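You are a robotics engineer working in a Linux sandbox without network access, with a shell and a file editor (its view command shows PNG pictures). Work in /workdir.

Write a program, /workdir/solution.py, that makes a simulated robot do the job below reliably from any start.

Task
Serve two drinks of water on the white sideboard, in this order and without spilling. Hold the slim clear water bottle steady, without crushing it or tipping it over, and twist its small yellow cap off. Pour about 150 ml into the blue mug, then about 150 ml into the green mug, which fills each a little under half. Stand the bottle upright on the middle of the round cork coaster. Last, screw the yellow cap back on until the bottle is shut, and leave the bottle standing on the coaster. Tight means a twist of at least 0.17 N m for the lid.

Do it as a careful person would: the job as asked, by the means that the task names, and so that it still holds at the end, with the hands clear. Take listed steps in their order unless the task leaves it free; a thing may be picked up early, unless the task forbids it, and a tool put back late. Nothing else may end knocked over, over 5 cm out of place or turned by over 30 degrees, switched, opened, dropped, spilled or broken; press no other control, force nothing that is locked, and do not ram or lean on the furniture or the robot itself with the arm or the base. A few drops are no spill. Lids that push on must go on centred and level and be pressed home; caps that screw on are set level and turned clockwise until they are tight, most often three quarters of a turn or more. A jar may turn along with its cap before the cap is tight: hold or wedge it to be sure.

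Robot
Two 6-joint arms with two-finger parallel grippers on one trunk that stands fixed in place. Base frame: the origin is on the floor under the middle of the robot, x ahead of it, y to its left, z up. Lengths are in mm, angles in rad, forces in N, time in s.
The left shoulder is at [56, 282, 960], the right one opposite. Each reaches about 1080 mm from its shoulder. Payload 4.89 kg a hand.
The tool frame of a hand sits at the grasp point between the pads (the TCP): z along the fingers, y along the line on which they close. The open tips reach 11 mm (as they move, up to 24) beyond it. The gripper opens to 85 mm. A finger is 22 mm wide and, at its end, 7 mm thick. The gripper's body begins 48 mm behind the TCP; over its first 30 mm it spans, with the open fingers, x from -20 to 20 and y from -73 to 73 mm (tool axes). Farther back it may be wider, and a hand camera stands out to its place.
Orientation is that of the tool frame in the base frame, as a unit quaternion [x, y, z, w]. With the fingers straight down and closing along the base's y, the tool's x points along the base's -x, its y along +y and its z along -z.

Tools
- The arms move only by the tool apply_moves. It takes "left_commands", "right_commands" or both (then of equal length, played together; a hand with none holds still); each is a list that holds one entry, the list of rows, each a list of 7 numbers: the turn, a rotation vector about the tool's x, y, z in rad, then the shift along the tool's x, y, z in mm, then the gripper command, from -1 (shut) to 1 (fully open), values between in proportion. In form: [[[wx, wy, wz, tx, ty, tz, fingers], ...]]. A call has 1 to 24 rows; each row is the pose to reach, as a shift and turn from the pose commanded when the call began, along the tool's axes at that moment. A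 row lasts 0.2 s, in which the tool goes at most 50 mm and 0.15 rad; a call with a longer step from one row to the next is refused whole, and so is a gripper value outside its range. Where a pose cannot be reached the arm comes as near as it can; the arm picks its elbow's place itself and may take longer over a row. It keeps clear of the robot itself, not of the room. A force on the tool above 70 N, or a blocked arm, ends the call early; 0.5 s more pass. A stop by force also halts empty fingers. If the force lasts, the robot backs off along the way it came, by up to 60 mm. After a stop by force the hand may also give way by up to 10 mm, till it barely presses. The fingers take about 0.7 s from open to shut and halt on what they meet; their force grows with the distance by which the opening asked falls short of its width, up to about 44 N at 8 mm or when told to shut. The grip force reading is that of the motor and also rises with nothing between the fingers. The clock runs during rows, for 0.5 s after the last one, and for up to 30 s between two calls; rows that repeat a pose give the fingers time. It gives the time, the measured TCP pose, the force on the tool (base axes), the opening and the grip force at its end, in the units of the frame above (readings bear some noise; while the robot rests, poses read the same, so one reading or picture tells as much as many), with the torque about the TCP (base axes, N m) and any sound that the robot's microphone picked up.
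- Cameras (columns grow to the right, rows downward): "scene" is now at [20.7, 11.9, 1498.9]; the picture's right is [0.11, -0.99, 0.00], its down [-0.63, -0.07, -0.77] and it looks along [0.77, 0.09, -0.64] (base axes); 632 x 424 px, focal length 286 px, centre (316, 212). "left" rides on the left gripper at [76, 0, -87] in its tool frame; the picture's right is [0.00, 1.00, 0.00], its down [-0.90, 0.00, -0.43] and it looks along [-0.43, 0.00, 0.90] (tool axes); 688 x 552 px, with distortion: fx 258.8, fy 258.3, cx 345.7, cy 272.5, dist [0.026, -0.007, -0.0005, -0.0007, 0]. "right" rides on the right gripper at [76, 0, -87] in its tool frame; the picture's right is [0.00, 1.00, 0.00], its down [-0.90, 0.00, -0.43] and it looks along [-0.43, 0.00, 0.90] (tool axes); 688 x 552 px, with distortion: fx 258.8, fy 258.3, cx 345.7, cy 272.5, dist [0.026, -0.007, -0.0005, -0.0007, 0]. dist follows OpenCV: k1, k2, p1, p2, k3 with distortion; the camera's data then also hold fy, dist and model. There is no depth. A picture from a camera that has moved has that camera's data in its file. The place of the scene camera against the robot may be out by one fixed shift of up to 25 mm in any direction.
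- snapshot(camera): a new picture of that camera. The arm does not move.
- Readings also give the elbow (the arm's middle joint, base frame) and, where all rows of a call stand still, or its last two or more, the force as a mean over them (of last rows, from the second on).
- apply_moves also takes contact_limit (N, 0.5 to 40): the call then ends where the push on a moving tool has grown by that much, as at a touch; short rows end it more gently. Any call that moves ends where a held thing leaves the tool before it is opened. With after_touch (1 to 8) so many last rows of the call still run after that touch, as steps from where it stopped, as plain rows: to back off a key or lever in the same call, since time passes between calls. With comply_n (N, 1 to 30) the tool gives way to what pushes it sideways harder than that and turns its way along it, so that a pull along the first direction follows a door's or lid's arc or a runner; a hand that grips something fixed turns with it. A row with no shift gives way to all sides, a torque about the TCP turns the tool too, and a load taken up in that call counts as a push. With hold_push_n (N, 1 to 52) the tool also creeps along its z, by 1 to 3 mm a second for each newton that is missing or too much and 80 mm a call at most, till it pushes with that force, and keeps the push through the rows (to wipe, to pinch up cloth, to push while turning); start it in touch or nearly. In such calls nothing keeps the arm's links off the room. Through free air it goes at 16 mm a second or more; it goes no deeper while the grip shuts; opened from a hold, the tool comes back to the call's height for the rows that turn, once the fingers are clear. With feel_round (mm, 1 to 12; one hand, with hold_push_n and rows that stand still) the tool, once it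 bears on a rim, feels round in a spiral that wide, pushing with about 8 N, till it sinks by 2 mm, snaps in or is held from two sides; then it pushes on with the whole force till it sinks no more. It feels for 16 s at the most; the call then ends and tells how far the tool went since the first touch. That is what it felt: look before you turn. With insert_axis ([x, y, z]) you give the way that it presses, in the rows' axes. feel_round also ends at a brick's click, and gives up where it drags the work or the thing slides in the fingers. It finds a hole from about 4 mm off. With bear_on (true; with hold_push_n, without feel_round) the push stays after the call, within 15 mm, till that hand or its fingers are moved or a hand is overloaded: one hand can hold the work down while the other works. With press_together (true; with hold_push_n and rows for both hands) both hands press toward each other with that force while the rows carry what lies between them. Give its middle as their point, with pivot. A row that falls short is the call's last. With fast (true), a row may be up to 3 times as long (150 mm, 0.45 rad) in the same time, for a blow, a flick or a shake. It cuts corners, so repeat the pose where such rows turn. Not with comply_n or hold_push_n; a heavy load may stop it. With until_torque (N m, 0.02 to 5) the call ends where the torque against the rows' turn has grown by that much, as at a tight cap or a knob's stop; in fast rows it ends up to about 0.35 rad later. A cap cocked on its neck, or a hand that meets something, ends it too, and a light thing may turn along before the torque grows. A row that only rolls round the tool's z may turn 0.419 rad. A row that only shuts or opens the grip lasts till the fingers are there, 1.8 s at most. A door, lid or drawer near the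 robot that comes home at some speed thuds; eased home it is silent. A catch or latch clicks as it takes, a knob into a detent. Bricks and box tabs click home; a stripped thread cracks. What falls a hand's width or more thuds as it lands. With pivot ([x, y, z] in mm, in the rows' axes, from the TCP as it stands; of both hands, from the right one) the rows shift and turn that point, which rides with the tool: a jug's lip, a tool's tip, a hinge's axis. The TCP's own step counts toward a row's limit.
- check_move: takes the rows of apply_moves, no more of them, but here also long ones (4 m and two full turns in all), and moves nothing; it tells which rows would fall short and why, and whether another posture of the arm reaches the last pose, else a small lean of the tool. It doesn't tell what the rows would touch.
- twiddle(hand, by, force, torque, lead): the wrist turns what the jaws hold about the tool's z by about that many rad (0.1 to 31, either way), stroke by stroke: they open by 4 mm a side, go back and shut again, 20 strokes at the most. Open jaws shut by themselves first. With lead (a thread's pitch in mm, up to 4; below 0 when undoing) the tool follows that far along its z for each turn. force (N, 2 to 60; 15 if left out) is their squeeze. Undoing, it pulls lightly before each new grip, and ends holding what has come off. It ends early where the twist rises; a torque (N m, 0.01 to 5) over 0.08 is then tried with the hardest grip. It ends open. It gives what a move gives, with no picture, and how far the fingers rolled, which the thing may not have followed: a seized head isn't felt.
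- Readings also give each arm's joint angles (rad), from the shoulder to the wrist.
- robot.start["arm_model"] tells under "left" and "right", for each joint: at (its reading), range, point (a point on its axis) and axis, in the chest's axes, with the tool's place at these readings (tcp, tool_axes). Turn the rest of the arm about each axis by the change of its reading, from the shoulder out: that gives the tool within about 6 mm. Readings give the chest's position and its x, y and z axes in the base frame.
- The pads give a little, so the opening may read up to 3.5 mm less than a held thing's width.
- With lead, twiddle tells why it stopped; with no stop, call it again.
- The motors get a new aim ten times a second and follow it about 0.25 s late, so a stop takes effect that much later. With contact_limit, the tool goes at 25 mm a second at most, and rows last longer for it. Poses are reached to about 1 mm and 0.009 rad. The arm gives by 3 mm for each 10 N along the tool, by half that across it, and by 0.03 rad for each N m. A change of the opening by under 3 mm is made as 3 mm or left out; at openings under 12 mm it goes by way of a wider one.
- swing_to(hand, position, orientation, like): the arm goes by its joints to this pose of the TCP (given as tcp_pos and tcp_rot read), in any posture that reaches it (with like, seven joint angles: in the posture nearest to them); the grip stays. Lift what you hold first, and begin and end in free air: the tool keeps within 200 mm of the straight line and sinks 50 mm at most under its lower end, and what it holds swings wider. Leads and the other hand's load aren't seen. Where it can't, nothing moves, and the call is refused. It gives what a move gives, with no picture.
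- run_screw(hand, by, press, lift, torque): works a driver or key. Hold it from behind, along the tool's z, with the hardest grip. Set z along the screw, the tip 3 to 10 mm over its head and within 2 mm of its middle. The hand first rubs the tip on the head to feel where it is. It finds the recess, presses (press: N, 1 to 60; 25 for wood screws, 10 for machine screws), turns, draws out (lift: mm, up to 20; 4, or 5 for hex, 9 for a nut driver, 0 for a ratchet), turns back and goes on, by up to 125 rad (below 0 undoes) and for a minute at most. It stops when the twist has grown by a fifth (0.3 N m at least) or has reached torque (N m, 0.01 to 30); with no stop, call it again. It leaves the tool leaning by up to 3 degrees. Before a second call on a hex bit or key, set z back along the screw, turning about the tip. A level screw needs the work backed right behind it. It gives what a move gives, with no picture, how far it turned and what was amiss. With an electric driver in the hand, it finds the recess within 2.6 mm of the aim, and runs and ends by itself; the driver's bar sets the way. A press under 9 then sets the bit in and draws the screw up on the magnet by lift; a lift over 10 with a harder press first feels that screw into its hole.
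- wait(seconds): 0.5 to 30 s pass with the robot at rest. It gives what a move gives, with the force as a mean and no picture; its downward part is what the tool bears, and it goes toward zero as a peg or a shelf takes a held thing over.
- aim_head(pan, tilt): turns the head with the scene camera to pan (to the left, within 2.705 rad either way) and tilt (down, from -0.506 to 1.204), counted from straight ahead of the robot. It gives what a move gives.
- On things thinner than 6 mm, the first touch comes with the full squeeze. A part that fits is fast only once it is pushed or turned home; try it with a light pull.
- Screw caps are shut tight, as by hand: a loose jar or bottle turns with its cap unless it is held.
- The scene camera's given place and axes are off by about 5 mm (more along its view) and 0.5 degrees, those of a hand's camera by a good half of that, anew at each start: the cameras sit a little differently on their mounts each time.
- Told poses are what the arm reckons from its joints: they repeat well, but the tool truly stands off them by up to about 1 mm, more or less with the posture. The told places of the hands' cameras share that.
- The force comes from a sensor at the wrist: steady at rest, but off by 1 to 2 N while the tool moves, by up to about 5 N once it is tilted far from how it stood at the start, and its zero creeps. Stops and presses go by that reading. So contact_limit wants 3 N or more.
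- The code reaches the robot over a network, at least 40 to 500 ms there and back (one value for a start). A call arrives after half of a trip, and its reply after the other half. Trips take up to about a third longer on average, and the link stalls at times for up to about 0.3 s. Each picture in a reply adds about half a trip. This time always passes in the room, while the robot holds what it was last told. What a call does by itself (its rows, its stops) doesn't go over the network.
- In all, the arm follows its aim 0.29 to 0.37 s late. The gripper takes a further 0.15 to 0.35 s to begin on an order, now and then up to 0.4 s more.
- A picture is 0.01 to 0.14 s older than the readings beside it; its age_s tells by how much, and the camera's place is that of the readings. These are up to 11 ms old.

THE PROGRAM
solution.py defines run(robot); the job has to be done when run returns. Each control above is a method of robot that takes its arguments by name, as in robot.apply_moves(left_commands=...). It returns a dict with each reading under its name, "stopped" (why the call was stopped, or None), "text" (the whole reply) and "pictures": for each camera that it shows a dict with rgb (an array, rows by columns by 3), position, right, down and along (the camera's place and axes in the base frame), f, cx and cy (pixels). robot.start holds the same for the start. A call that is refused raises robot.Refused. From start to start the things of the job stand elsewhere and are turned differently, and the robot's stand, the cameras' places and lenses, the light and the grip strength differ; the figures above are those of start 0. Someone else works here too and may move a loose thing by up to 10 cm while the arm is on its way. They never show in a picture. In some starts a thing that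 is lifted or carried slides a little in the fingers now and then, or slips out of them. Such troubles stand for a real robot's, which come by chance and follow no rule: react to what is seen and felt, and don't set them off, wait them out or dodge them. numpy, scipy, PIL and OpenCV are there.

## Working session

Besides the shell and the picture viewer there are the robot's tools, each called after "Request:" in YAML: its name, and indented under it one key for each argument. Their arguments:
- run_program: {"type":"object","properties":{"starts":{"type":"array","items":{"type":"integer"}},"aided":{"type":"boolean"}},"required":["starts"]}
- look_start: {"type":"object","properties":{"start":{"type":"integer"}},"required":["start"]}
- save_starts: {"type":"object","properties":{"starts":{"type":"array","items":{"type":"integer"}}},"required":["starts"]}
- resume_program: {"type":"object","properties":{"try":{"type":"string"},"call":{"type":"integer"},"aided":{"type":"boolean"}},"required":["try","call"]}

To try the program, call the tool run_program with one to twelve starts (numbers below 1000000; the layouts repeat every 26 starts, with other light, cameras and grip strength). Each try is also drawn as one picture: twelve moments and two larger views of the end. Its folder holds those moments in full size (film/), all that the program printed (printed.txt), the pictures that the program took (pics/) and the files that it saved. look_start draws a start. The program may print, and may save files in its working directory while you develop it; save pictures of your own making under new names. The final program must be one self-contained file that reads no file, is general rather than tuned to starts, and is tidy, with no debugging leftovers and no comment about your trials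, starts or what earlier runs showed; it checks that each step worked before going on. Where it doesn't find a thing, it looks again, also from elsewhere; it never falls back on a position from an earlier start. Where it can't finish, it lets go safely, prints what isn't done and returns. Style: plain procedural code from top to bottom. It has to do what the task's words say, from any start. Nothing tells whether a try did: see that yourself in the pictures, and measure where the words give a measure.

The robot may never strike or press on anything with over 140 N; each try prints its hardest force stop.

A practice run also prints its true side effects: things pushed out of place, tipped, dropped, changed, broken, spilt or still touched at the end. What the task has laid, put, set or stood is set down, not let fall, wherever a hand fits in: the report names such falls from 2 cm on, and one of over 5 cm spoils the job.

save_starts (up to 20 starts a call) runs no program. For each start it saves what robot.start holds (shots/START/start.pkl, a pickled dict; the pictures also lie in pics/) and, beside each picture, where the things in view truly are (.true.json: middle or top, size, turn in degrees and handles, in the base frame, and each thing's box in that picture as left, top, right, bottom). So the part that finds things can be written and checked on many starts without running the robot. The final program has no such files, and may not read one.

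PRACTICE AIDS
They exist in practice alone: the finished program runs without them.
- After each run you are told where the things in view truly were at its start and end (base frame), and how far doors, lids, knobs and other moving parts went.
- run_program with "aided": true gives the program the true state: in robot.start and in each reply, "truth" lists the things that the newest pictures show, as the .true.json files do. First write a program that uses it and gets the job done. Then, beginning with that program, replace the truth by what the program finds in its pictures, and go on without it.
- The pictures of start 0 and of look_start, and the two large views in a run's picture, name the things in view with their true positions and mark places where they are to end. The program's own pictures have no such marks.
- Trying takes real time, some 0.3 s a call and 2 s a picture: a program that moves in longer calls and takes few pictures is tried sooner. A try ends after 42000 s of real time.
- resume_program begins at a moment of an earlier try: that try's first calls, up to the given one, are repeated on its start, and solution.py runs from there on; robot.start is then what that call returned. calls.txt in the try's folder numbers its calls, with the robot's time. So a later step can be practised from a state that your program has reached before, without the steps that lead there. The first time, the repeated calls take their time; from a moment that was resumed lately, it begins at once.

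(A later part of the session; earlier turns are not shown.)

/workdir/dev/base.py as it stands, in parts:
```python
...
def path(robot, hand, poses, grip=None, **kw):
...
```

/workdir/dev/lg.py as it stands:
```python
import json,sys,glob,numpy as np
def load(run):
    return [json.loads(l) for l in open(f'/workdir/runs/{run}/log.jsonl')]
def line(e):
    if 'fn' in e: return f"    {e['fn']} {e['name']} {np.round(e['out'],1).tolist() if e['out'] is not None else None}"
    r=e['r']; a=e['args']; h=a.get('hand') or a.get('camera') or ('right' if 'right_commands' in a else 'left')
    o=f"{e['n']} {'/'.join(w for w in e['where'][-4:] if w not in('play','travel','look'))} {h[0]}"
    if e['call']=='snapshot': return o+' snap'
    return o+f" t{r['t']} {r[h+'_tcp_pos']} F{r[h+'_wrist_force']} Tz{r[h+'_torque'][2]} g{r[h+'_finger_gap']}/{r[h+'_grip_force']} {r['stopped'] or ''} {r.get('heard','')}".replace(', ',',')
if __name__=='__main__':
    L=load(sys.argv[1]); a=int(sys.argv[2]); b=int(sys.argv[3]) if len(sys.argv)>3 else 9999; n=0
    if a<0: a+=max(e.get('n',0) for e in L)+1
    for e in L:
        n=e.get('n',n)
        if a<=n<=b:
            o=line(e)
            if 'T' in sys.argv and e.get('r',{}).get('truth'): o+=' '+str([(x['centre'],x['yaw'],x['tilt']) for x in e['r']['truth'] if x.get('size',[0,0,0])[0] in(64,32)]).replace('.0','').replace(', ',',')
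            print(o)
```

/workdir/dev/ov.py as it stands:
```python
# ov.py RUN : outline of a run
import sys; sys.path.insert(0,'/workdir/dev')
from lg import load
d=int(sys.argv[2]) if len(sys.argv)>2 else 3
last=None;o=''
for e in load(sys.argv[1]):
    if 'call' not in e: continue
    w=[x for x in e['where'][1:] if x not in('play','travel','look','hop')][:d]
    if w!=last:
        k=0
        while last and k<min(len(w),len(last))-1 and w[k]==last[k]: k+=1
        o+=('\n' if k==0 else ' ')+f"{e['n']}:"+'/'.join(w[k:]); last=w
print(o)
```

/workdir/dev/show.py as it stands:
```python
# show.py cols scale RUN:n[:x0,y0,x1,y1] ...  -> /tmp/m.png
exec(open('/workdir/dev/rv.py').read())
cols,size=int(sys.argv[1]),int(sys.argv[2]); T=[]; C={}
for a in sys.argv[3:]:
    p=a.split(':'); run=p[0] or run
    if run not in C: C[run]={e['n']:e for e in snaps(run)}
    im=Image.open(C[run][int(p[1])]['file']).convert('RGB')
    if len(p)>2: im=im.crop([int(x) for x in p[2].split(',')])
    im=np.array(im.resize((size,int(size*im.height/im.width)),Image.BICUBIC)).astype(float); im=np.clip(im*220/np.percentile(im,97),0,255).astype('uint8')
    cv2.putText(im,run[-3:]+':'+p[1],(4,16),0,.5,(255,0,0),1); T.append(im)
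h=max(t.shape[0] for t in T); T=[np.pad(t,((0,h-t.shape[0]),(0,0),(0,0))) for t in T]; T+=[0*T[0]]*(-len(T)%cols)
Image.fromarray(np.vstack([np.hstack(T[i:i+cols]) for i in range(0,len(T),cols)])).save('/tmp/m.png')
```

Request:
run_program:
  starts: [194,207,202,199]

```text
start 194: the program ran to its end; ended at 1020 s after 458 calls; force stops 0; side effects: none; picture: runs/027_start194/film.png
truly, at the start (base frame, mm): still water bottle middle [930.0, 0.0, 923.0], turned 83.0 degrees; mug middle [798.0, -79.0, 864.0], turned 177.0 degrees; mug middle [766.0, -243.0, 864.0], turned 33.0 degrees; coaster middle [643.0, -565.0, 819.0], turned 141.0 degrees
truly, at the end (base frame, mm): still water bottle middle [643.0, -566.0, 929.0], turned 84.0 degrees; mug middle [753.0, -116.0, 864.0], turned 178.0 degrees; mug middle [766.0, -243.0, 864.0], turned 33.0 degrees; coaster middle [643.0, -566.0, 819.0], turned 140.0 degrees; lid middle [643.0, -566.0, 1032.0], turned -26.0 degrees; spray bottle trigger middle [917.0, -149.0, 1042.0], turned to -0.0 degrees (shut 0.0, open 20.0)
truly, parts that move: spray bottle trigger turns from 0 (shut) to 20 (open) degrees: -0 at the start, -0 to -0 on the way, -0 at the end; kettle lid turns from 0 (shut) to 82 (open) degrees: -0 at the start, -0 to -0 on the way, -0 at the end; top sideboard drawer slides from 0 (shut) to 338 (open) mm: 0 at the start, 0 to 0 on the way, 0 at the end
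The blue mug holds about 150 ml.
The green mug holds about 150 ml.
upturned True 237
upturned True 251
at 272 ['views_from_above', 'hop', 'travel'] Trouble: the right hand fell short
upturned False 287
at 293 ['set_cap_on', 'fetch_cap', 'cap_in_fingers'] Trouble: the cap doesn't sit straight in the fingers
upturned False 313
at 321 ['set_cap_on', 'fetch_cap', 'cap_in_fingers'] Trouble: the cap doesn't sit straight in the fingers
upturned False 341
at 347 ['set_cap_on', 'fetch_cap', 'cap_in_fingers'] Trouble: the cap doesn't sit straight in the fingers
upturned False 367
at 373 ['set_cap_on', 'fetch_cap', 'cap_in_fingers'] Trouble: the cap doesn't sit straight in the fingers
upturned False 393
at 402 ['close_bottle', 'close_bottle', 'set_cap_on'] Trouble: the cap has slid in the fingers
upturned False 423

start 207: the program ran to its end; ended at 670 s after 317 calls; force stops 0; side effects: none; picture: runs/027_start207/film.png
truly, at the start (base frame, mm): still water bottle middle [967.0, 196.0, 934.0], turned -160.0 degrees; mug middle [698.0, -29.0, 875.0], turned 8.0 degrees; mug middle [843.0, -323.0, 875.0], turned 72.0 degrees; coaster middle [689.0, -356.0, 831.0], turned 140.0 degrees
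truly, at the end (base frame, mm): still water bottle middle [689.0, -358.0, 940.0], turned -155.0 degrees; mug middle [698.0, -29.0, 875.0], turned 8.0 degrees; mug middle [843.0, -323.0, 875.0], turned 72.0 degrees; coaster middle [689.0, -357.0, 831.0], turned 138.0 degrees; water jug middle [711.0, -782.0, 933.0], turned -95.0 degrees; flask cup middle [917.0, -730.0, 1060.0], turned -95.0 degrees; lid middle [689.0, -358.0, 1044.0], turned -108.0 degrees; sugar bowl lid middle [740.0, -624.0, 864.0], turned -5.0 degrees; sugar bowl middle [740.0, -624.0, 860.0], turned -5.0 degrees
truly, parts that move: spray bottle trigger turns from 0 (shut) to 20 (open) degrees: -0 at the start, -0 to -0 on the way, -0 at the end; top sideboard drawer slides from 0 (shut) to 338 (open) mm: 0 at the start, 0 to 0 on the way, 0 at the end; kettle lid turns from 0 (shut) to 82 (open) degrees: -0 at the start, -0 to -0 on the way, -0 at the end
The blue mug holds about 150 ml.
The green mug holds about 150 ml.
upturned True 193
upturned True 207
upturned False 229
at 235 ['set_cap_on', 'fetch_cap', 'cap_in_fingers'] Trouble: the cap doesn't sit straight in the fingers
upturned False 252

start 202: the program ran to its end; ended at 643 s after 279 calls; force stops 0; side effects: none; picture: runs/027_start202/film.png
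truly, at the start (base frame, mm): still water bottle middle [838.0, 118.0, 930.0], turned -57.0 degrees; mug middle [1028.0, 167.0, 871.0], turned -28.0 degrees; mug middle [757.0, -208.0, 871.0], turned 59.0 degrees; coaster middle [730.0, -19.0, 826.0], turned -177.0 degrees
truly, at the end (base frame, mm): still water bottle middle [729.0, -15.0, 936.0], turned -81.0 degrees; mug middle [1028.0, 167.0, 871.0], turned -28.0 degrees; mug middle [768.0, -177.0, 871.0], turned 64.0 degrees; coaster middle [731.0, -19.0, 826.0], turned -179.0 degrees; lid middle [730.0, -15.0, 1039.0], turned -67.0 degrees
truly, parts that move: spray bottle trigger turns from 0 (shut) to 20 (open) degrees: -0 at the start, -0 to -0 on the way, -0 at the end; top sideboard drawer slides from 0 (shut) to 338 (open) mm: 0 at the start, 0 to 0 on the way, 0 at the end; kettle lid turns from 0 (shut) to 82 (open) degrees: -0 at the start, -0 to -0 on the way, -0 at the end
The blue mug holds about 150 ml.
The green mug holds about 150 ml.
upturned True 177
upturned True 193
upturned False 213

start 199: the program ran to its end; ended at 988 s after 464 calls; force stops 0; side effects: none; picture: runs/027_start199/film.png
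truly, at the start (base frame, mm): still water bottle middle [685.0, 441.0, 918.0], turned -127.0 degrees; mug middle [803.0, 301.0, 859.0], turned -168.0 degrees; mug middle [790.0, 140.0, 859.0], turned -131.0 degrees; coaster middle [868.0, -11.0, 814.0], turned 13.0 degrees; lid middle [685.0, 441.0, 1021.0], turned -127.0 degrees
truly, at the end (base frame, mm): still water bottle middle [866.0, -16.0, 924.0], turned -156.0 degrees; mug middle [803.0, 301.0, 859.0], turned -168.0 degrees; mug middle [790.0, 140.0, 859.0], turned -131.0 degrees; coaster middle [868.0, -12.0, 814.0], turned 13.0 degrees; lid middle [866.0, -16.0, 1028.0], turned -65.0 degrees
truly, parts that move: spray bottle trigger turns from 0 (shut) to 20 (open) degrees: -0 at the start, -0 to -0 on the way, -0 at the end; top sideboard drawer slides from 0 (shut) to 338 (open) mm: 0 at the start, 0 to 0 on the way, 0 at the end
The blue mug holds about 150 ml.
The green mug holds about 150 ml.
upturned True 173
upturned True 190
upturned False 211
at 224 ['close_bottle', 'close_bottle'] Trouble: the cap doesn't go over the neck
upturned False 242
at 250 ['set_cap_on', 'fetch_cap', 'cap_in_fingers'] Trouble: the cap doesn't sit straight in the fingers
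upturned False 267
at 280 ['close_bottle', 'close_bottle'] Trouble: the cap doesn't go over the neck
upturned False 297
at 310 ['close_bottle', 'close_bottle'] Trouble: the cap doesn't go over the neck
upturned False 327
at 333 ['set_cap_on', 'fetch_cap', 'cap_in_fingers'] Trouble: the cap doesn't sit straight in the fingers
upturned False 350
at 363 ['close_bottle', 'close_bottle'] Trouble: the cap doesn't go over the neck
upturned False 380
at 389 ['set_cap_on', 'fetch_cap', 'cap_in_fingers'] Trouble: the cap doesn't sit straight in the fingers
upturned False 406
at 427 ['close_bottle', 'screw_cap_down', 'travel'] Trouble: the right hand fell short
at 445 ['close_bottle', 'screw_cap_down', 'travel'] Trouble: the right hand fell short
at 461 ['close_bottle', 'screw_cap_down', 'travel'] Trouble: the right hand fell short
Not done: screw the cap on, leave the bottle on the coaster
```

```bash
cd /workdir; cat > dev/mv.py <<'EOF'
import sys; sys.path.insert(0,'/workdir/dev')
from lg import load
import numpy as np
for run in sys.argv[1:]:
    last={}
    for e in load(run):
        if 'job' not in e: continue
        for k in ('blue mug','green mug','coaster'):
            p=e['job'].get('places',{}).get(k)
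            if p is None: continue
            if k in last and np.hypot(*np.subtract(p,last[k][0])[:2])>7: print(run,k,'last seen',last[k][1],np.round(last[k][0][:2]),'->',e['n'],np.round(p[:2]))
            if k not in last or p!=last[k][0]: last[k]=(p,e['n'])
EOF
python3 dev/mv.py 027_start194 027_start202 | head; python3 dev/show.py 5 300 027_start194:293:245,240,445,400 :321:245,240,445,400 :347:245,240,445,400 :373:245,240,445,400 :399:245,240,445,400 027_start207:235:245,240,445,400 027_start199:250:245,240,445,400 :333:245,240,445,400 :389:245,240,445,400 2>&1 | tail -1;  dev/l 027_start199 418 428 | cut -c1-170 | head -20
```

```text
027_start194 blue mug last seen 35 [815. -81.] -> 80 [ 768. -117.]
027_start202 green mug last seen 123 [ 746. -221.] -> 168 [ 754. -206.]
027_start202 green mug last seen 168 [ 754. -206.] -> 244 [ 759. -193.]
418 close_bottle/set_cap_on r t881.7 [861.9,-21.3,1060.5] F[-0.2,0.2,-0.9] Tz-0.02 g31.2/17.3  
419 set_cap_on/settle r t883.1 [862.4,-20.3,1060.9] F[0.0,0.4,-1.1] Tz0.0 g31.2/17.4  
420 close_bottle/set_cap_on/lower_to_touch r t885.5 [862.1,-20.4,1057.5] F[-0.4,0.1,-0.5] Tz-0.01 g31.2/16.5 STOP 9  force 
421 close_bottle/set_cap_on/press_down r t888.0 [862.3,-20.1,1057.3] F[-0.9,0.2,7.1] Tz-0.02 g31.2/17.5  
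422 close_bottle/set_cap_on/press_down r t905.0 [863.1,-23.1,1051.3] F[-0.4,0.4,-4.5] Tz-0.03 g31.2/17.3  
423 close_bottle/screw_cap_down/set_fingers r t906.4 [863.3,-23.3,1052.5] F[-0.5,-0.2,-1.2] Tz0.0 g31.2/28.9  
424 screw_cap_down/twist/press_down r t909.2 [855.2,-14.7,1050.1] F[2.5,-1.4,27.6] Tz0.04 g31.2/29.1  
425 close_bottle/close_bottle/screw_cap_down r t910.3 [856.1,-14.6,1049.9] F[1.4,-0.6,16.0] Tz-0.02 g31.2/29.2  
426 close_bottle/screw_cap_down/set_fingers r t912.5 [856.1,-14.8,1050.1] F[0.1,-0.1,-0.9] Tz-0.01 g42.5/0.1  
427 close_bottle/screw_cap_down r t915.6 [863.3,-22.5,1038.7] F[-0.7,0.0,-1.1] Tz-0.03 g42.5/0.2  
428 free_cap_hand/let_go_of_cap/set_fingers r t917.5 [863.5,-22.6,1038.7] F[-0.4,0.0,-1.1] Tz-0.02 g50.3/0.0  
```

View /tmp/m.png

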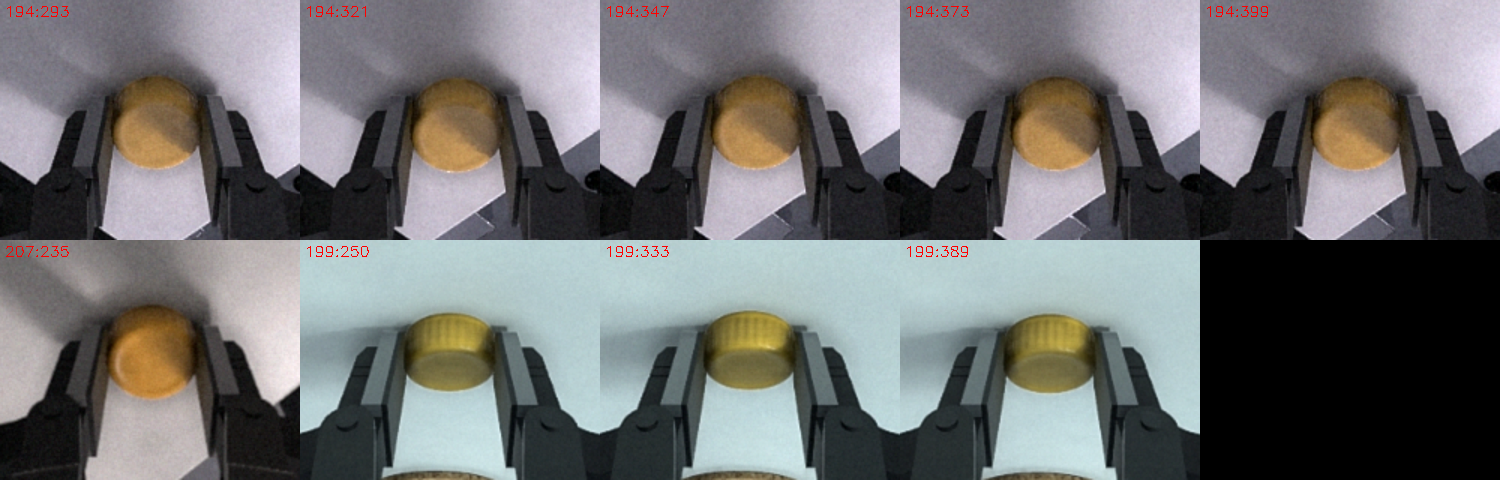

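```bash
cd /workdir && python3 dev/ov.py 027_start202 4 | tail -n +7 | cut -c1-1500 | head; dev/l 027_start202 144 166 | grep -v "find\|snap" | cut -c1-150 | head -30
```

```text
94:stand_on_coaster/hold_firmly/measure_hold 95:look_again 97:look_again/search_from_above 101:search_from_above/rest 102:carry_over/carry 103:look_again 105:set_bottle_down/measure_hold 106:settle 109:lower_to_touch 110:grip_afresh/set_fingers 112:centre_on_bottle 116:grip_bottle/set_fingers 117:grip_bottle 118:grip_bottle/set_fingers 119:grip_bottle 120:grip_bottle/measure_hold
121:close_bottle/look_again 123:pick_cap_up/sight_cap/views_from_above 127:pick_cap_up 129:pick_cap_up/grip_cap/settle 133:set_fingers 135:turn_cap_over/put_cap_down 136:put_cap_down/lower_to_touch 137:let_go_of_cap 139:rest 140:release_bottle/set_fingers 141:release_bottle 142:release_bottle/rest 144:sight_cap/views_from_above 148:turn_cap_over 149:turn_cap_over/grip_cap/settle 151:set_fingers 153:turn_cap_over 154:turn_cap_over/lower_to_touch 155:set_fingers 156:turn_cap_over 157:turn_cap_over/grip_cap/settle 158:set_fingers 160:turn_cap_over 161:turn_cap_over/lower_to_touch 162:set_fingers 163:let_go_of_cap/set_fingers 164:let_go_of_cap 165:free_cap_hand/rest 166:close_bottle/look_again 168:sight_neck/views_from_above 174:set_cap_on/fetch_cap 221:set_cap_on 222:set_cap_on/cap_in_fingers 223:set_cap_on 224:set_cap_on/settle 225:lower_to_touch 226:press_down 228:screw_cap_down/set_fingers 229:twist 230:screw_cap_down 231:screw_cap_down/set_fingers 232:screw_cap_down 234:screw_cap_down/grip_cap 237:twist 239:free_cap_hand/let_go_of_cap 241:rest 242:take_bottle/reach_round_bottle 254:grip_bottle 259:take_cap_on_bottle/sight_neck 264:take_cap_on_bottle 265:take_cap_on_bottle/grip_cap 268:screw_cap_down/set_fingers 269:twist
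271:leave_bottle/free_cap_hand/let_go_of_cap/set_fingers 272:let_go_of_cap 273:rest 274:free_bottle_hand/release_bottle/set_fingers 275:release_bottle 276:release_bottle/rest 278:look_again
144 views_from_above/hop r t311.1 [750.4,-354.4,902.6] F[-0.4,0.4,0.1] Tz0.01 g50.8/0.1  
146 sight_cap/views_from_above r t314.3 [747.7,-340.3,902.1] F[-0.2,0.2,0.0] Tz0.02 g50.8/0.0  
148 turn_cap_over/hop r t320.1 [730.4,-356.4,887.6] F[-0.8,3.0,4.2] Tz-0.24 g50.8/0.0  
149 grip_cap/settle r t322.1 [730.9,-356.2,849.7] F[-0.6,2.9,4.3] Tz-0.23 g50.8/0.0  
150 grip_cap/settle r t323.5 [729.9,-356.3,849.8] F[-0.3,3.0,4.1] Tz-0.2 g50.8/0.1  
151 turn_cap_over/grip_cap/set_fingers r t325.4 [729.9,-356.3,849.8] F[-0.4,3.1,4.2] Tz-0.22 g36.8/0.0  
152 turn_cap_over/grip_cap/set_fingers r t328.0 [729.9,-356.3,849.8] F[-0.4,2.7,4.7] Tz-0.2 g31.2/19.7  
153 close_bottle/turn_cap_over r t333.3 [750.1,-333.4,857.3] F[-1.2,-2.6,0.4] Tz0.0 g31.2/19.1  
154 close_bottle/turn_cap_over/lower_to_touch r t336.1 [750.2,-333.3,849.6] F[-0.2,-1.4,0.6] Tz-0.06 g31.2/18.7 STOP 11  force 
155 close_bottle/turn_cap_over/set_fingers r t338.1 [750.2,-333.5,849.4] F[-0.5,-2.4,0.0] Tz-0.04 g40.4/0.0  
156 close_bottle/turn_cap_over r t343.1 [723.4,-362.9,849.7] F[-0.7,3.4,4.5] Tz-0.25 g40.4/0.2  
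157 grip_cap/settle r t344.6 [723.4,-363.0,849.7] F[-0.7,3.6,4.0] Tz-0.29 g40.4/0.2  
158 turn_cap_over/grip_cap/set_fingers r t346.5 [723.4,-363.0,849.7] F[-0.6,3.4,4.0] Tz-0.27 g36.4/0.1  
159 turn_cap_over/grip_cap/set_fingers r t349.1 [723.4,-363.0,849.7] F[-0.9,3.6,4.0] Tz-0.29 g30.8/18.9  
160 close_bottle/turn_cap_over r t354.2 [743.8,-341.6,866.3] F[-0.7,-1.3,-0.2] Tz-0.03 g30.8/18.5  
161 close_bottle/turn_cap_over/lower_to_touch r t358.8 [743.7,-341.6,850.2] F[-0.2,-2.0,0.6] Tz-0.11 g30.8/18.6 STOP 19  force 
162 close_bottle/turn_cap_over/set_fingers r t360.6 [743.7,-341.6,850.2] F[-0.1,-1.7,0.1] Tz-0.1 g40.0/0.1  
163 turn_cap_over/let_go_of_cap/set_fingers r t362.5 [743.7,-341.6,850.1] F[-0.5,-1.6,-0.6] Tz-0.07 g50.1/0.1  
164 turn_cap_over/let_go_of_cap r t364.2 [742.9,-341.7,875.0] F[-0.4,-1.9,-0.6] Tz-0.12 g50.4/0.1  
165 rest/hop r t368.9 [579.2,-269.3,1241.7] F[-0.1,2.1,2.8] Tz-0.12 g85.2/0.1  
    plan_twist [] [0.0, 1.5]
```

```bash
cd /workdir && wc -l src/*.py && cat src/a_*.py src/b_*.py src/c_*.py
```

```text
  113 src/a_head.py
   47 src/b_geom.py
  266 src/c_vision.py
  339 src/d_plan.py
  146 src/e_move.py
  130 src/f_look.py
  164 src/g_bottle.py
   85 src/h_pour.py
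  292 src/i_cap.py
   85 src/j_main.py
 1667 total
"""Serve two drinks of water from a screw-cap bottle.

One hand holds the bottle from the side and pours, the other works the cap from above.
Lengths are in mm, angles in rad, forces in N and volumes in ml, in the base frame.
"""
import itertools
import re

import cv2
import numpy as np
from scipy.ndimage import map_coordinates
from scipy.optimize import least_squares
from scipy.spatial.transform import Rotation, Slerp

UP = np.array([0.0, 0.0, 1.0])
SIDE = {"left": 1.0, "right": -1.0}
OTHER = {"left": "right", "right": "left"}

DRINK, DRINK_SLACK = 150.0, 20.0
POUR_RATE, STREAM_LAG = 36.0, 0.07
AIM_TILT = 0.8
TIGHT = 0.27
TRIES = 10

# The things of the job.
MUGS = ("blue mug", "green mug")
MUG_RADIUS, MUG_HEIGHT = 39.0, 95.0
MUG_INSIDE, MUG_FLOOR = 34.9, 7.0
COASTER_HEIGHT = 6.0
CAP_RADIUS, CAP_HEIGHT, CAP_SEAT = 15.7, 12.7, 203.3
LIP_HEIGHT, LIP_RADIUS = 213.0, 10.9
BOTTLE_INSIDE = ((2, 4, 12, 128, 140, 188, LIP_HEIGHT), (1, 26, 31.4, 31.4, 29, LIP_RADIUS, LIP_RADIUS))
BOTTLE_WIDTH = 64.0
GRIP_HEIGHT = 112.0
STANDOFF = 70.0

# The room that each thing takes up, as cylinders: shift toward the handle, radius, height.
BULK = {
    "blue mug": [(0, 39, 95), (48, 12, 88), (66, 12, 84)],
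    "green mug": [(0, 39, 95), (48, 12, 88), (66, 12, 84)],
    "coaster": [(0, 50, 6)],
    "bottle": [(0, 33, 165), (0, 17, 220)],
    "cap": [(0, 16, 13)],
}

# The coloured part of each thing: its colour, then the heights and the radii of its lower edge,
# of the two ends of its straight side and of its upper edge.
LOOKS = {
    "blue mug": ("blue", (3.0, 22.0, 68.0, 97.0), (35.4, 35.8, 37.2, 39.0)),
    "green mug": ("green", (3.0, 22.0, 68.0, 97.0), (35.4, 35.8, 37.2, 39.0)),
    "coaster": ("cork", (1.0, 3.0, 5.0, 6.0), (49.3, 49.3, 49.3, 49.3)),
    "shut bottle": ("yellow", (197.6, 205.0, 211.0, 216.2), (15.0, 15.7, 15.7, 14.7)),
    "open bottle": ("yellow", (197.6, 198.5, 200.5, 201.9), (15.8, 15.8, 15.8, 15.5)),
    "cap": ("yellow", (0.3, 2.0, 8.0, 12.7), (15.7, 15.7, 15.7, 14.7)),
}

# Circles at which that colour ends: radius, height, and the side that it lies on (1: outside).
RIMS = {"blue mug": (37.3, MUG_HEIGHT, 1), "green mug": (37.3, MUG_HEIGHT, 1),
        "open bottle": (15.3, 198.5, -1)}

# Boxes in the frame of the sideboard's top (x toward the wall, y to the left, from its front left
# corner): middle x and y, half sizes along x and y, rounding, height.
BOARD_DEPTH = 450
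BOARD = [225, -750, 225, 750, 0, 0]
WALL = [550, 0, 100, 2000, 0, 2000]
TEA_CORNER = [[345, -1030, 105, 465, 0, 150], [280, -1125, 170, 375, 0, 70],
              [265, -1185, 185, 315, 0, 290]]

# The spray bottle and the tin: colour, points that show it, and the last four figures of a box.
CLUTTER = [
    ("teal", [[-26, y, z] for y in range(-40, 41, 16) for z in (20, 45, 70)]
     + [[0, y, z] for y in (-10, 0, 10) for z in (205, 212, 219)], [12, 42, 22, 275]),
    ("pink", [[x, y, z] for x in (-34, 0, 34) for y in (-34, 0, 34) for z in (8, 60, 110)],
     [28, 28, 18, 118]),
]

# Straight edges of one half of the open gripper that its own camera sees (tool frame).
GRIPPER_EDGES = np.array([
    [[-10.71, 42.59, -26.08], [-10.75, 42.59, 3.16]],
    [[10.83, 7.99, -49.31], [10.80, 14.95, -49.30]],
    [[11.04, -0.42, -51.60], [10.76, 6.06, -49.76]],
    [[17.33, 20.12, -60.53], [17.38, 29.70, -49.35]],
    [[17.70, 38.46, -57.24], [17.94, 31.61, -65.23]],
    [[-11.01, 59.41, -57.46], [-10.69, 60.77, -45.35]],
    [[12.64, 73.01, -44.14], [12.69, 71.65, -54.48]],
    [[9.70, 45.34, 8.76], [10.52, 50.10, 7.88]],
])

# The arms.
SHOULDER = {"left": np.array([60.0, 420.0, 960.0]), "right": np.array([60.0, -420.0, 960.0])}
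UPPER_ARM, FOREARM, ARM_OFFSET, WRIST_LINK, HAND_LENGTH = 425.0, 392.0, 133.5, 100.0, 242.0
ARM_RADIUS = 58.0
ARM_GIVE = 0.3

# Balls (x, y, z, radius) that cover a hand, in its tool frame, and the bottle, from its foot.
HAND_BALLS = np.array(
    [[0, side * y, z, radius] for side in (-1, 1) for y, z, radius in
     ((46, 2, 13), (50, -22, 15), (61, -47, 14), (46, -70, 16), (25, -60, 19))]
    + [[-36, y, z, 27] for y in (-14, 14) for z in (-88, -110)]
    + [[0, 0, z, 42] for z in (-98, -125, -155, -185, -215)]
    + [[0, 0, -242, 58], [76, 0, -97, 23]], float)
HAND_SLACK = 15.0
BOTTLE_BALLS = np.array(
    [[10, y, z, 10] for y, z in ((-23, 0), (23, 0), (0, -23), (0, 23))]
    + [[x, 0, 0, radius] for x, radius in
       ((32, 33), (55, 33), (78, 33), (101, 33), (125, 33), (152, 25), (175, 17), (199, 17))], float)

# Places from which the left hand's camera overlooks the sideboard: position, yaw, lean.
# The right hand's are their mirror images.
LOOKOUTS = [([580, 270, 1240], -0.3, 0.45), ([730, 210, 1240], -0.1, 0.1),
            ([700, 430, 1240], -0.3, 0.25), ([560, 150, 1270], 0.0, 0.45)]
SAFE_HEIGHT, CAP_TRAVEL = 370.0, 305.0
HANDS_APART = 330.0


# ---------------------------------------------------------------- geometry

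def heading(yaw):
    return np.stack([np.cos(yaw), np.sin(yaw), np.zeros_like(yaw, dtype=float)], -1)


def bearing(v):
    return np.arctan2(v[..., 1], v[..., 0])


def flat_distance(points, other):
    return np.linalg.norm((points - other)[..., :2], axis=-1)


def wrap(angle):
    return (angle + np.pi) % (2 * np.pi) - np.pi


def rotation(vector):
    return Rotation.from_rotvec(vector).as_matrix()


def turn_between(axes, other):
    """The turn from some axes to others, as a rotation vector in the first."""
    return Rotation.from_matrix(axes.T @ other).as_rotvec()


def level_hand(yaw):
    """Fingers level and pointing along yaw, with the camera on top."""
    ahead = heading(yaw)
    return np.stack([UP + 0 * ahead, np.cross(ahead, UP), ahead], -1)


def down_hand(yaw, lean=0.0):
    """Fingers down and leaning along yaw, with the camera behind them."""
    return level_hand(yaw + np.pi) @ rotation([0.0, -np.pi / 2 - lean, 0.0])


def grid(*axes):
    return np.stack(np.meshgrid(*axes, indexing="ij"), -1).reshape(-1, len(axes)).astype(float)


def around(point, reach, step, heights=(0,)):
    span = np.arange(-reach, reach + 0.1, step)
    return point + grid(span, span, heights)


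# ---------------------------------------------------------------- seeing

def project(view, points):
    local = (points - view["position"]) @ view["axes"]
    depth = np.maximum(local[..., 2], 1e-3)
    x, y = local[..., 0] / depth, local[..., 1] / depth
    k1, k2, p1, p2, k3 = view["dist"]
    x, y = np.clip(x, -3, 3), np.clip(y, -3, 3)
    r2 = np.minimum(x * x + y * y, 4.0)
    gain = 1 + k1 * r2 + k2 * r2 ** 2 + k3 * r2 ** 3
    u = x * gain + 2 * p1 * x * y + p2 * (r2 + 2 * x * x)
    v = y * gain + 2 * p2 * x * y + p1 * (r2 + 2 * y * y)
    return np.stack([view["cx"] + view["f"] * u, view["cy"] + view["fy"] * v], -1)


def in_frame(view, pixels):
    half = np.array(view["rgb"].shape[1::-1]) / 2
    return (abs(pixels - half) < half - 5).all(-1)


def sample(image, pixels):
    return map_coordinates(image, [pixels[..., 1] - 0.5, pixels[..., 0] - 0.5], order=1)


def normals_of(lines):
    """Unit normals of polylines whose points run along the last axis but one."""
    along = np.gradient(lines, axis=-2)
    along /= np.linalg.norm(along, axis=-1, keepdims=True) + 1e-9
    return np.stack([along[..., 1], -along[..., 0]], -1)


def falling_edges(image, pixels, normals, reach):
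    """The place and the size of the steepest fall of the image along each normal."""
    steps = np.arange(-reach - 1, reach + 1.01, 0.25)
    profile = sample(image, pixels[:, None] + steps[:, None] * normals[:, None])
    fall = profile[:, :-8] - profile[:, 8:]
    near = abs(np.arange(fall.shape[1]) - fall.argmax(1)[:, None]) < 10
    weight = np.clip(fall - 0.6 * fall.max(1)[:, None], 0, None) * near + 1e-9
    shift = (weight * steps[4:-4]).sum(1) / weight.sum(1)
    return pixels + normals * shift[:, None], fall.max(1)


def shifted(view, mount):
    """The view with its camera shifted and turned along the camera's own axes."""
    return dict(view, position=view["position"] + view["axes"] @ mount[:3],
                axes=view["axes"] @ rotation(mount[3:] / 100))


def as_view(picture):
    """A picture with its camera's axes and its colours relative to the white of the room."""
    rgb = cv2.GaussianBlur(picture["rgb"].astype(np.float32), (0, 0), 0.8)
    grey = rgb.mean(2)
    low, high = np.percentile(grey, [60, 92])
    white = np.median(rgb[(grey >= low) & (grey <= high)], axis=0)
    axes = np.column_stack([picture["right"], picture["down"], picture["along"]])
    return dict(picture, rgb=rgb / white, axes=axes)


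def fit_mount(view, position, axes):
    """How a hand's camera sits off its told place, from its view of the open fingers."""
    edges = np.concatenate([GRIPPER_EDGES, GRIPPER_EDGES[:, ::-1] * [1, -1, 1]])
    points = position + np.linspace(edges[:, 0], edges[:, 1], 7, axis=1) @ axes.T
    normals = normals_of(project(view, points)).reshape(-1, 2)
    points = points.reshape(-1, 3)
    dark = 1 - view["rgb"].mean(2)
    shifts = grid(np.arange(-7, 8), np.arange(-7, 8), np.arange(-12, 13))
    pixels = project(view, points - (shifts @ view["axes"].T)[:, None])
    contrast = sample(dark, pixels - 4 * normals) - sample(dark, pixels + 4 * normals)
    mount = np.r_[shifts[contrast.sum(1).argmax()], 0, 0, 0]
    for reach in (7, 4, 3):
        seen, size = falling_edges(dark, project(shifted(view, mount), points), normals, reach)

        def misfit(m):
            off = ((project(shifted(view, m), points) - seen) * normals).sum(1)
            return np.r_[off[size > 0.15], 0.3 * m / [3, 3, 4, 0.4, 0.4, 0.4]]

        mount = least_squares(misfit, mount, loss="soft_l1", f_scale=0.3).x
    agreeing = (abs(misfit(mount)[:-6]) < 0.7).sum() / len(points)
    return mount if agreeing > 0.6 else None


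def colour_maps(view, colour):
    """How much of a colour each pixel has, and the mask of the pixels that count as it."""
    if colour not in view:
        r, g, b = np.moveaxis(view["rgb"], 2, 0)
        if colour == "blue":
            amount, least, hue = b - (r + g) / 2, 0.25, b > 1.2 * g
        elif colour == "green":
            amount, least, hue = g - np.maximum(r, b), 0.15, g > 1.25 * b
        elif colour == "teal":
            amount, least, hue = np.minimum(g, b) - r, 0.2, (g < 1.25 * b) & (b < 1.25 * g)
        elif colour == "pink":
            amount, least, hue = r - g, 0.15, (b > 0.95 * g) & (g > 0.38 * r)
        else:
            amount, hue = np.minimum(r, 1.3 * g) - b, (g > 1.15 * b) & (g > 0.5 * r) & (r > 0.8 * g)
            least = 0.45 if colour == "yellow" else 0.2
        amount = amount / (view["rgb"].max(2) + 0.1)
        view[colour] = amount, (hue & (amount > least)).astype(np.float32)
    return view[colour]


def outline(view, feet, name):
    """Pixels and outward normals round the coloured part of a thing standing at each foot."""
    _, heights, radii = LOOKS[name]
    low, wall, high = heights[0], np.linspace(*heights[1:3], 9), heights[3]
    to_camera = view["position"] - feet
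    half = np.arccos(np.minimum(radii[0] / np.linalg.norm(to_camera[:, :2], axis=1), 0.9))[:, None]
    t = np.linspace(-0.8, 0.8, 14)
    far = (name not in MUGS) & (to_camera[:, 2:] > high)
    parts = [(t * half, low), (np.where(far, np.pi + t * (np.pi - half), -t * half), high),
             (half + 0 * wall, wall), (-half + 0 * wall, wall[::-1])]
    lines = []
    for angle, height in parts:
        radius = np.interp(height, heights, radii)[..., None]
        spokes = radius * heading(bearing(to_camera)[:, None] + angle)
        lines.append(project(view, feet[:, None] + spokes + np.multiply.outer(height, UP)))
    return np.concatenate(lines, 1), -np.concatenate([normals_of(line) for line in lines], 1)


def outline_contrast(view, feet, name):
    """For each foot, how well the colour fills the outline and ends at it (1 at best)."""
    colour, heights, radii = LOOKS[name]
    mask = colour_maps(view, colour)[1]
    middles = feet + UP * np.mean(heights)
    likely = sample(cv2.dilate(mask, np.ones((41, 41))), project(view, middles)) > 0
    contrast = np.zeros(len(feet))
    if likely.any():
        pixels, normals = outline(view, feet[likely], name)
        scale = view["f"] / np.linalg.norm(middles[likely] - view["position"], axis=1)
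        step = normals * scale[:, None, None] * radii[0] / 10
        inside = np.maximum(sample(mask, pixels - step), sample(mask, pixels - 2 * step))
        contrast[likely] = (inside - sample(mask, pixels + 2 * step + normals)).mean(1)
    return contrast


def fit_outline(views, foot, name, free_height):
    """Refine a foot by the colour's edges. Also gives the share of the outline that fits."""
    start = foot
    for reach in (8, 6, 4, 3):
        found = []
        for view in views:
            amount, mask = colour_maps(view, LOOKS[name][0])
            pixels, normals = (part[0] for part in outline(view, foot[None], name))
            wide = 1 + (reach > 4 and np.ptp(pixels[:, 0]) > 90)
            seen, size = falling_edges(amount, pixels, normals, reach * wide)
            good = (size > 0.03) & (sample(mask, seen - 2.5 * normals) > 0.2) & in_frame(view, seen)
            found.append((view, seen, normals, good))

        def misfits(p):
            return [((outline(view, p[None], name)[0][0] - seen) * normals).sum(1)[good]
                    for view, seen, normals, good in found]

        free = np.array([1.0, 1.0, free_height])
        fit = least_squares(lambda d: np.concatenate(misfits(start + d * free) + [0.02 * d]),
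                            foot - start, loss="soft_l1", f_scale=0.3)
        foot = start + fit.x * free
    return foot, max((abs(off) < 2.5).sum() / max(in_frame(view, seen).sum(), 28)
                     for off, (view, seen, _, _) in zip(misfits(foot), found))


def find(views, name, feet, free_height=False):
    """The foot of a thing, searched for among the given places, or None."""
    contrast = np.array([outline_contrast(view, feet, name) for view in views])
    best = contrast.sum(0).argmax()
    showing = [view for view, value in zip(views, contrast[:, best]) if value > 0.4]
    if not showing:
        return None
    foot, share = fit_outline(showing, feet[best], name, free_height)
    return foot if share >= 0.55 else None


def rim_contrast(view, feet, name):
    """For each foot, how sharply the colour ends along the nearer part of the rim (1 at best)."""
    radius, height, side = RIMS[name]
    amount, mask = colour_maps(view, LOOKS[name][0])
    spokes = radius * heading(bearing(view["position"] - feet)[:, None] + np.linspace(-2, 2, 60))
    pixels = project(view, feet[:, None] + spokes + UP * height)
    step = 1.5 * side * normals_of(pixels)
    rise = sample(amount, pixels - step) - sample(amount, pixels + step)
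    filled = sample(mask, project(view, feet[:, None] + spokes / 2 + UP * height))
    return ((np.tanh(rise / 0.2) - filled) * in_frame(view, pixels)).mean(1)


def find_rim(views, name, feet, least):
    """The foot of a thing from the thin coloured line round its top, or None."""
    contrast = sum(rim_contrast(view, feet, name) for view in views)
    best = contrast.argmax()
    if contrast[best] < least:
        return None
    return feet[(contrast > 0.9 * contrast[best]) & (flat_distance(feet, feet[best]) < 3)].mean(0)


def find_by_colour(views, colour, patches):
    """Which of several sets of points shows a colour best, and the share of it that does."""
    shares = np.array([sample(colour_maps(view, colour)[1], project(view, patches)).mean(1)
                       for view in views])
    best = shares.sum(0).argmax()
    return best, shares[:, best].max()


def find_handle(views, name, foot):
    """The direction in which a mug's handle points."""
    ways = heading(np.arange(0, 2 * np.pi, 0.1))
    bow = np.linspace(-1.3, 1.3, 15)[:, None]
    points = foot + (44 + 28 * np.cos(bow)) * ways[:, None] + (53 + 27 * np.sin(bow)) * UP
    body = foot + (MUG_RADIUS + 2) * ways + np.array([0, MUG_HEIGHT])[:, None, None] * UP
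    votes = np.zeros(len(ways))
    for view in views:
        evidence = colour_maps(view, LOOKS[name][0])[1] - 0.3
        hull = cv2.convexHull(project(view, body).reshape(-1, 2).astype(np.int32))
        votes += sample(cv2.fillConvexPoly(evidence, hull, 0), project(view, points)).mean(1)
    return ways[votes.argmax()]


def is_upturned(views, foot):
    """Whether a cap lies open side up, which shows in the shadow behind its near rim."""
    ratios = []
    for view in views:
        spokes = heading(bearing(view["position"] - foot) + np.linspace(-1.2, 1.2, 25))
        points = foot + UP * CAP_HEIGHT + np.multiply.outer(np.arange(8, CAP_RADIUS, 0.5), spokes)
        red = sample(view["rgb"][..., 0], project(view, points))
        ratios.append(np.median(red[:9].min(0) / (red[9:].max(0) + 0.01)))
    return np.mean(ratios) < 0.7


def find_water_line(view, middles, radii, half_arc):
    """Which of several level circles bounds bluish water, and how clearly (1 at best)."""
    angles = bearing(middles[0] - view["position"]) + np.linspace(-half_arc, half_arc, 90)
    pixels = project(view, middles[:, None] + np.multiply.outer(radii, heading(angles)))
    step = 2 * normals_of(pixels)
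    tint = np.log((view["rgb"][..., 2] + 0.02) / (view["rgb"][..., 0] + 0.02))
    rise = sample(tint, pixels + step) - sample(tint, pixels - step)
    shown = in_frame(view, pixels)
    contrast = (np.tanh(rise / 0.05) * shown).sum(1) / np.maximum(shown.sum(1), 45)
    return contrast.argmax(), contrast.max()


def find_sideboard(views, height):
    """The front left corner and the axes of the sideboard's top, from its straight edges."""
    ahead, across, deep = np.arange(400, 1350, 5), np.arange(-500, 800, 5), BOARD_DEPTH // 5
    flat = grid(ahead, across, [height]).reshape(len(ahead), len(across), 3)
    fits = []
    for yaw in np.arange(-0.3, 0.3, 0.008):
        axes = rotation(UP * yaw)
        tops = np.log([0.15 + sample(view["rgb"][..., 1], project(view, flat @ axes.T))
                       for view in views])
        long_edges = np.minimum(abs(np.gradient(tops, axis=1)), 0.05).mean((0, 2))
        pairs = long_edges[:-deep] + long_edges[deep:]
        front = pairs.argmax()
        ends = np.minimum(abs(np.gradient(tops[:, front:front + deep], axis=2)), 0.05).mean((0, 1))
        left = ((ends - np.roll(ends, 4)) * (across > 0)).argmax()
        fits.append((pairs[front], axes @ flat[front, left], axes))
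    return max(fits, key=lambda fit: fit[0])[1:]


def find_clutter(views, corner, axes):
    """Boxes round the coloured things that stand along the wall."""
    places = grid(np.arange(BOARD_DEPTH / 2, BOARD_DEPTH - 20, 4), np.arange(-750, 0, 4), [0])
    boxes = []
    for colour, marks, size in CLUTTER:
        best, share = find_by_colour(views, colour, corner + (places[:, None] + marks) @ axes.T)
        if share > 0.25:
            boxes.append([*places[best, :2], *size])
    return boxes
```

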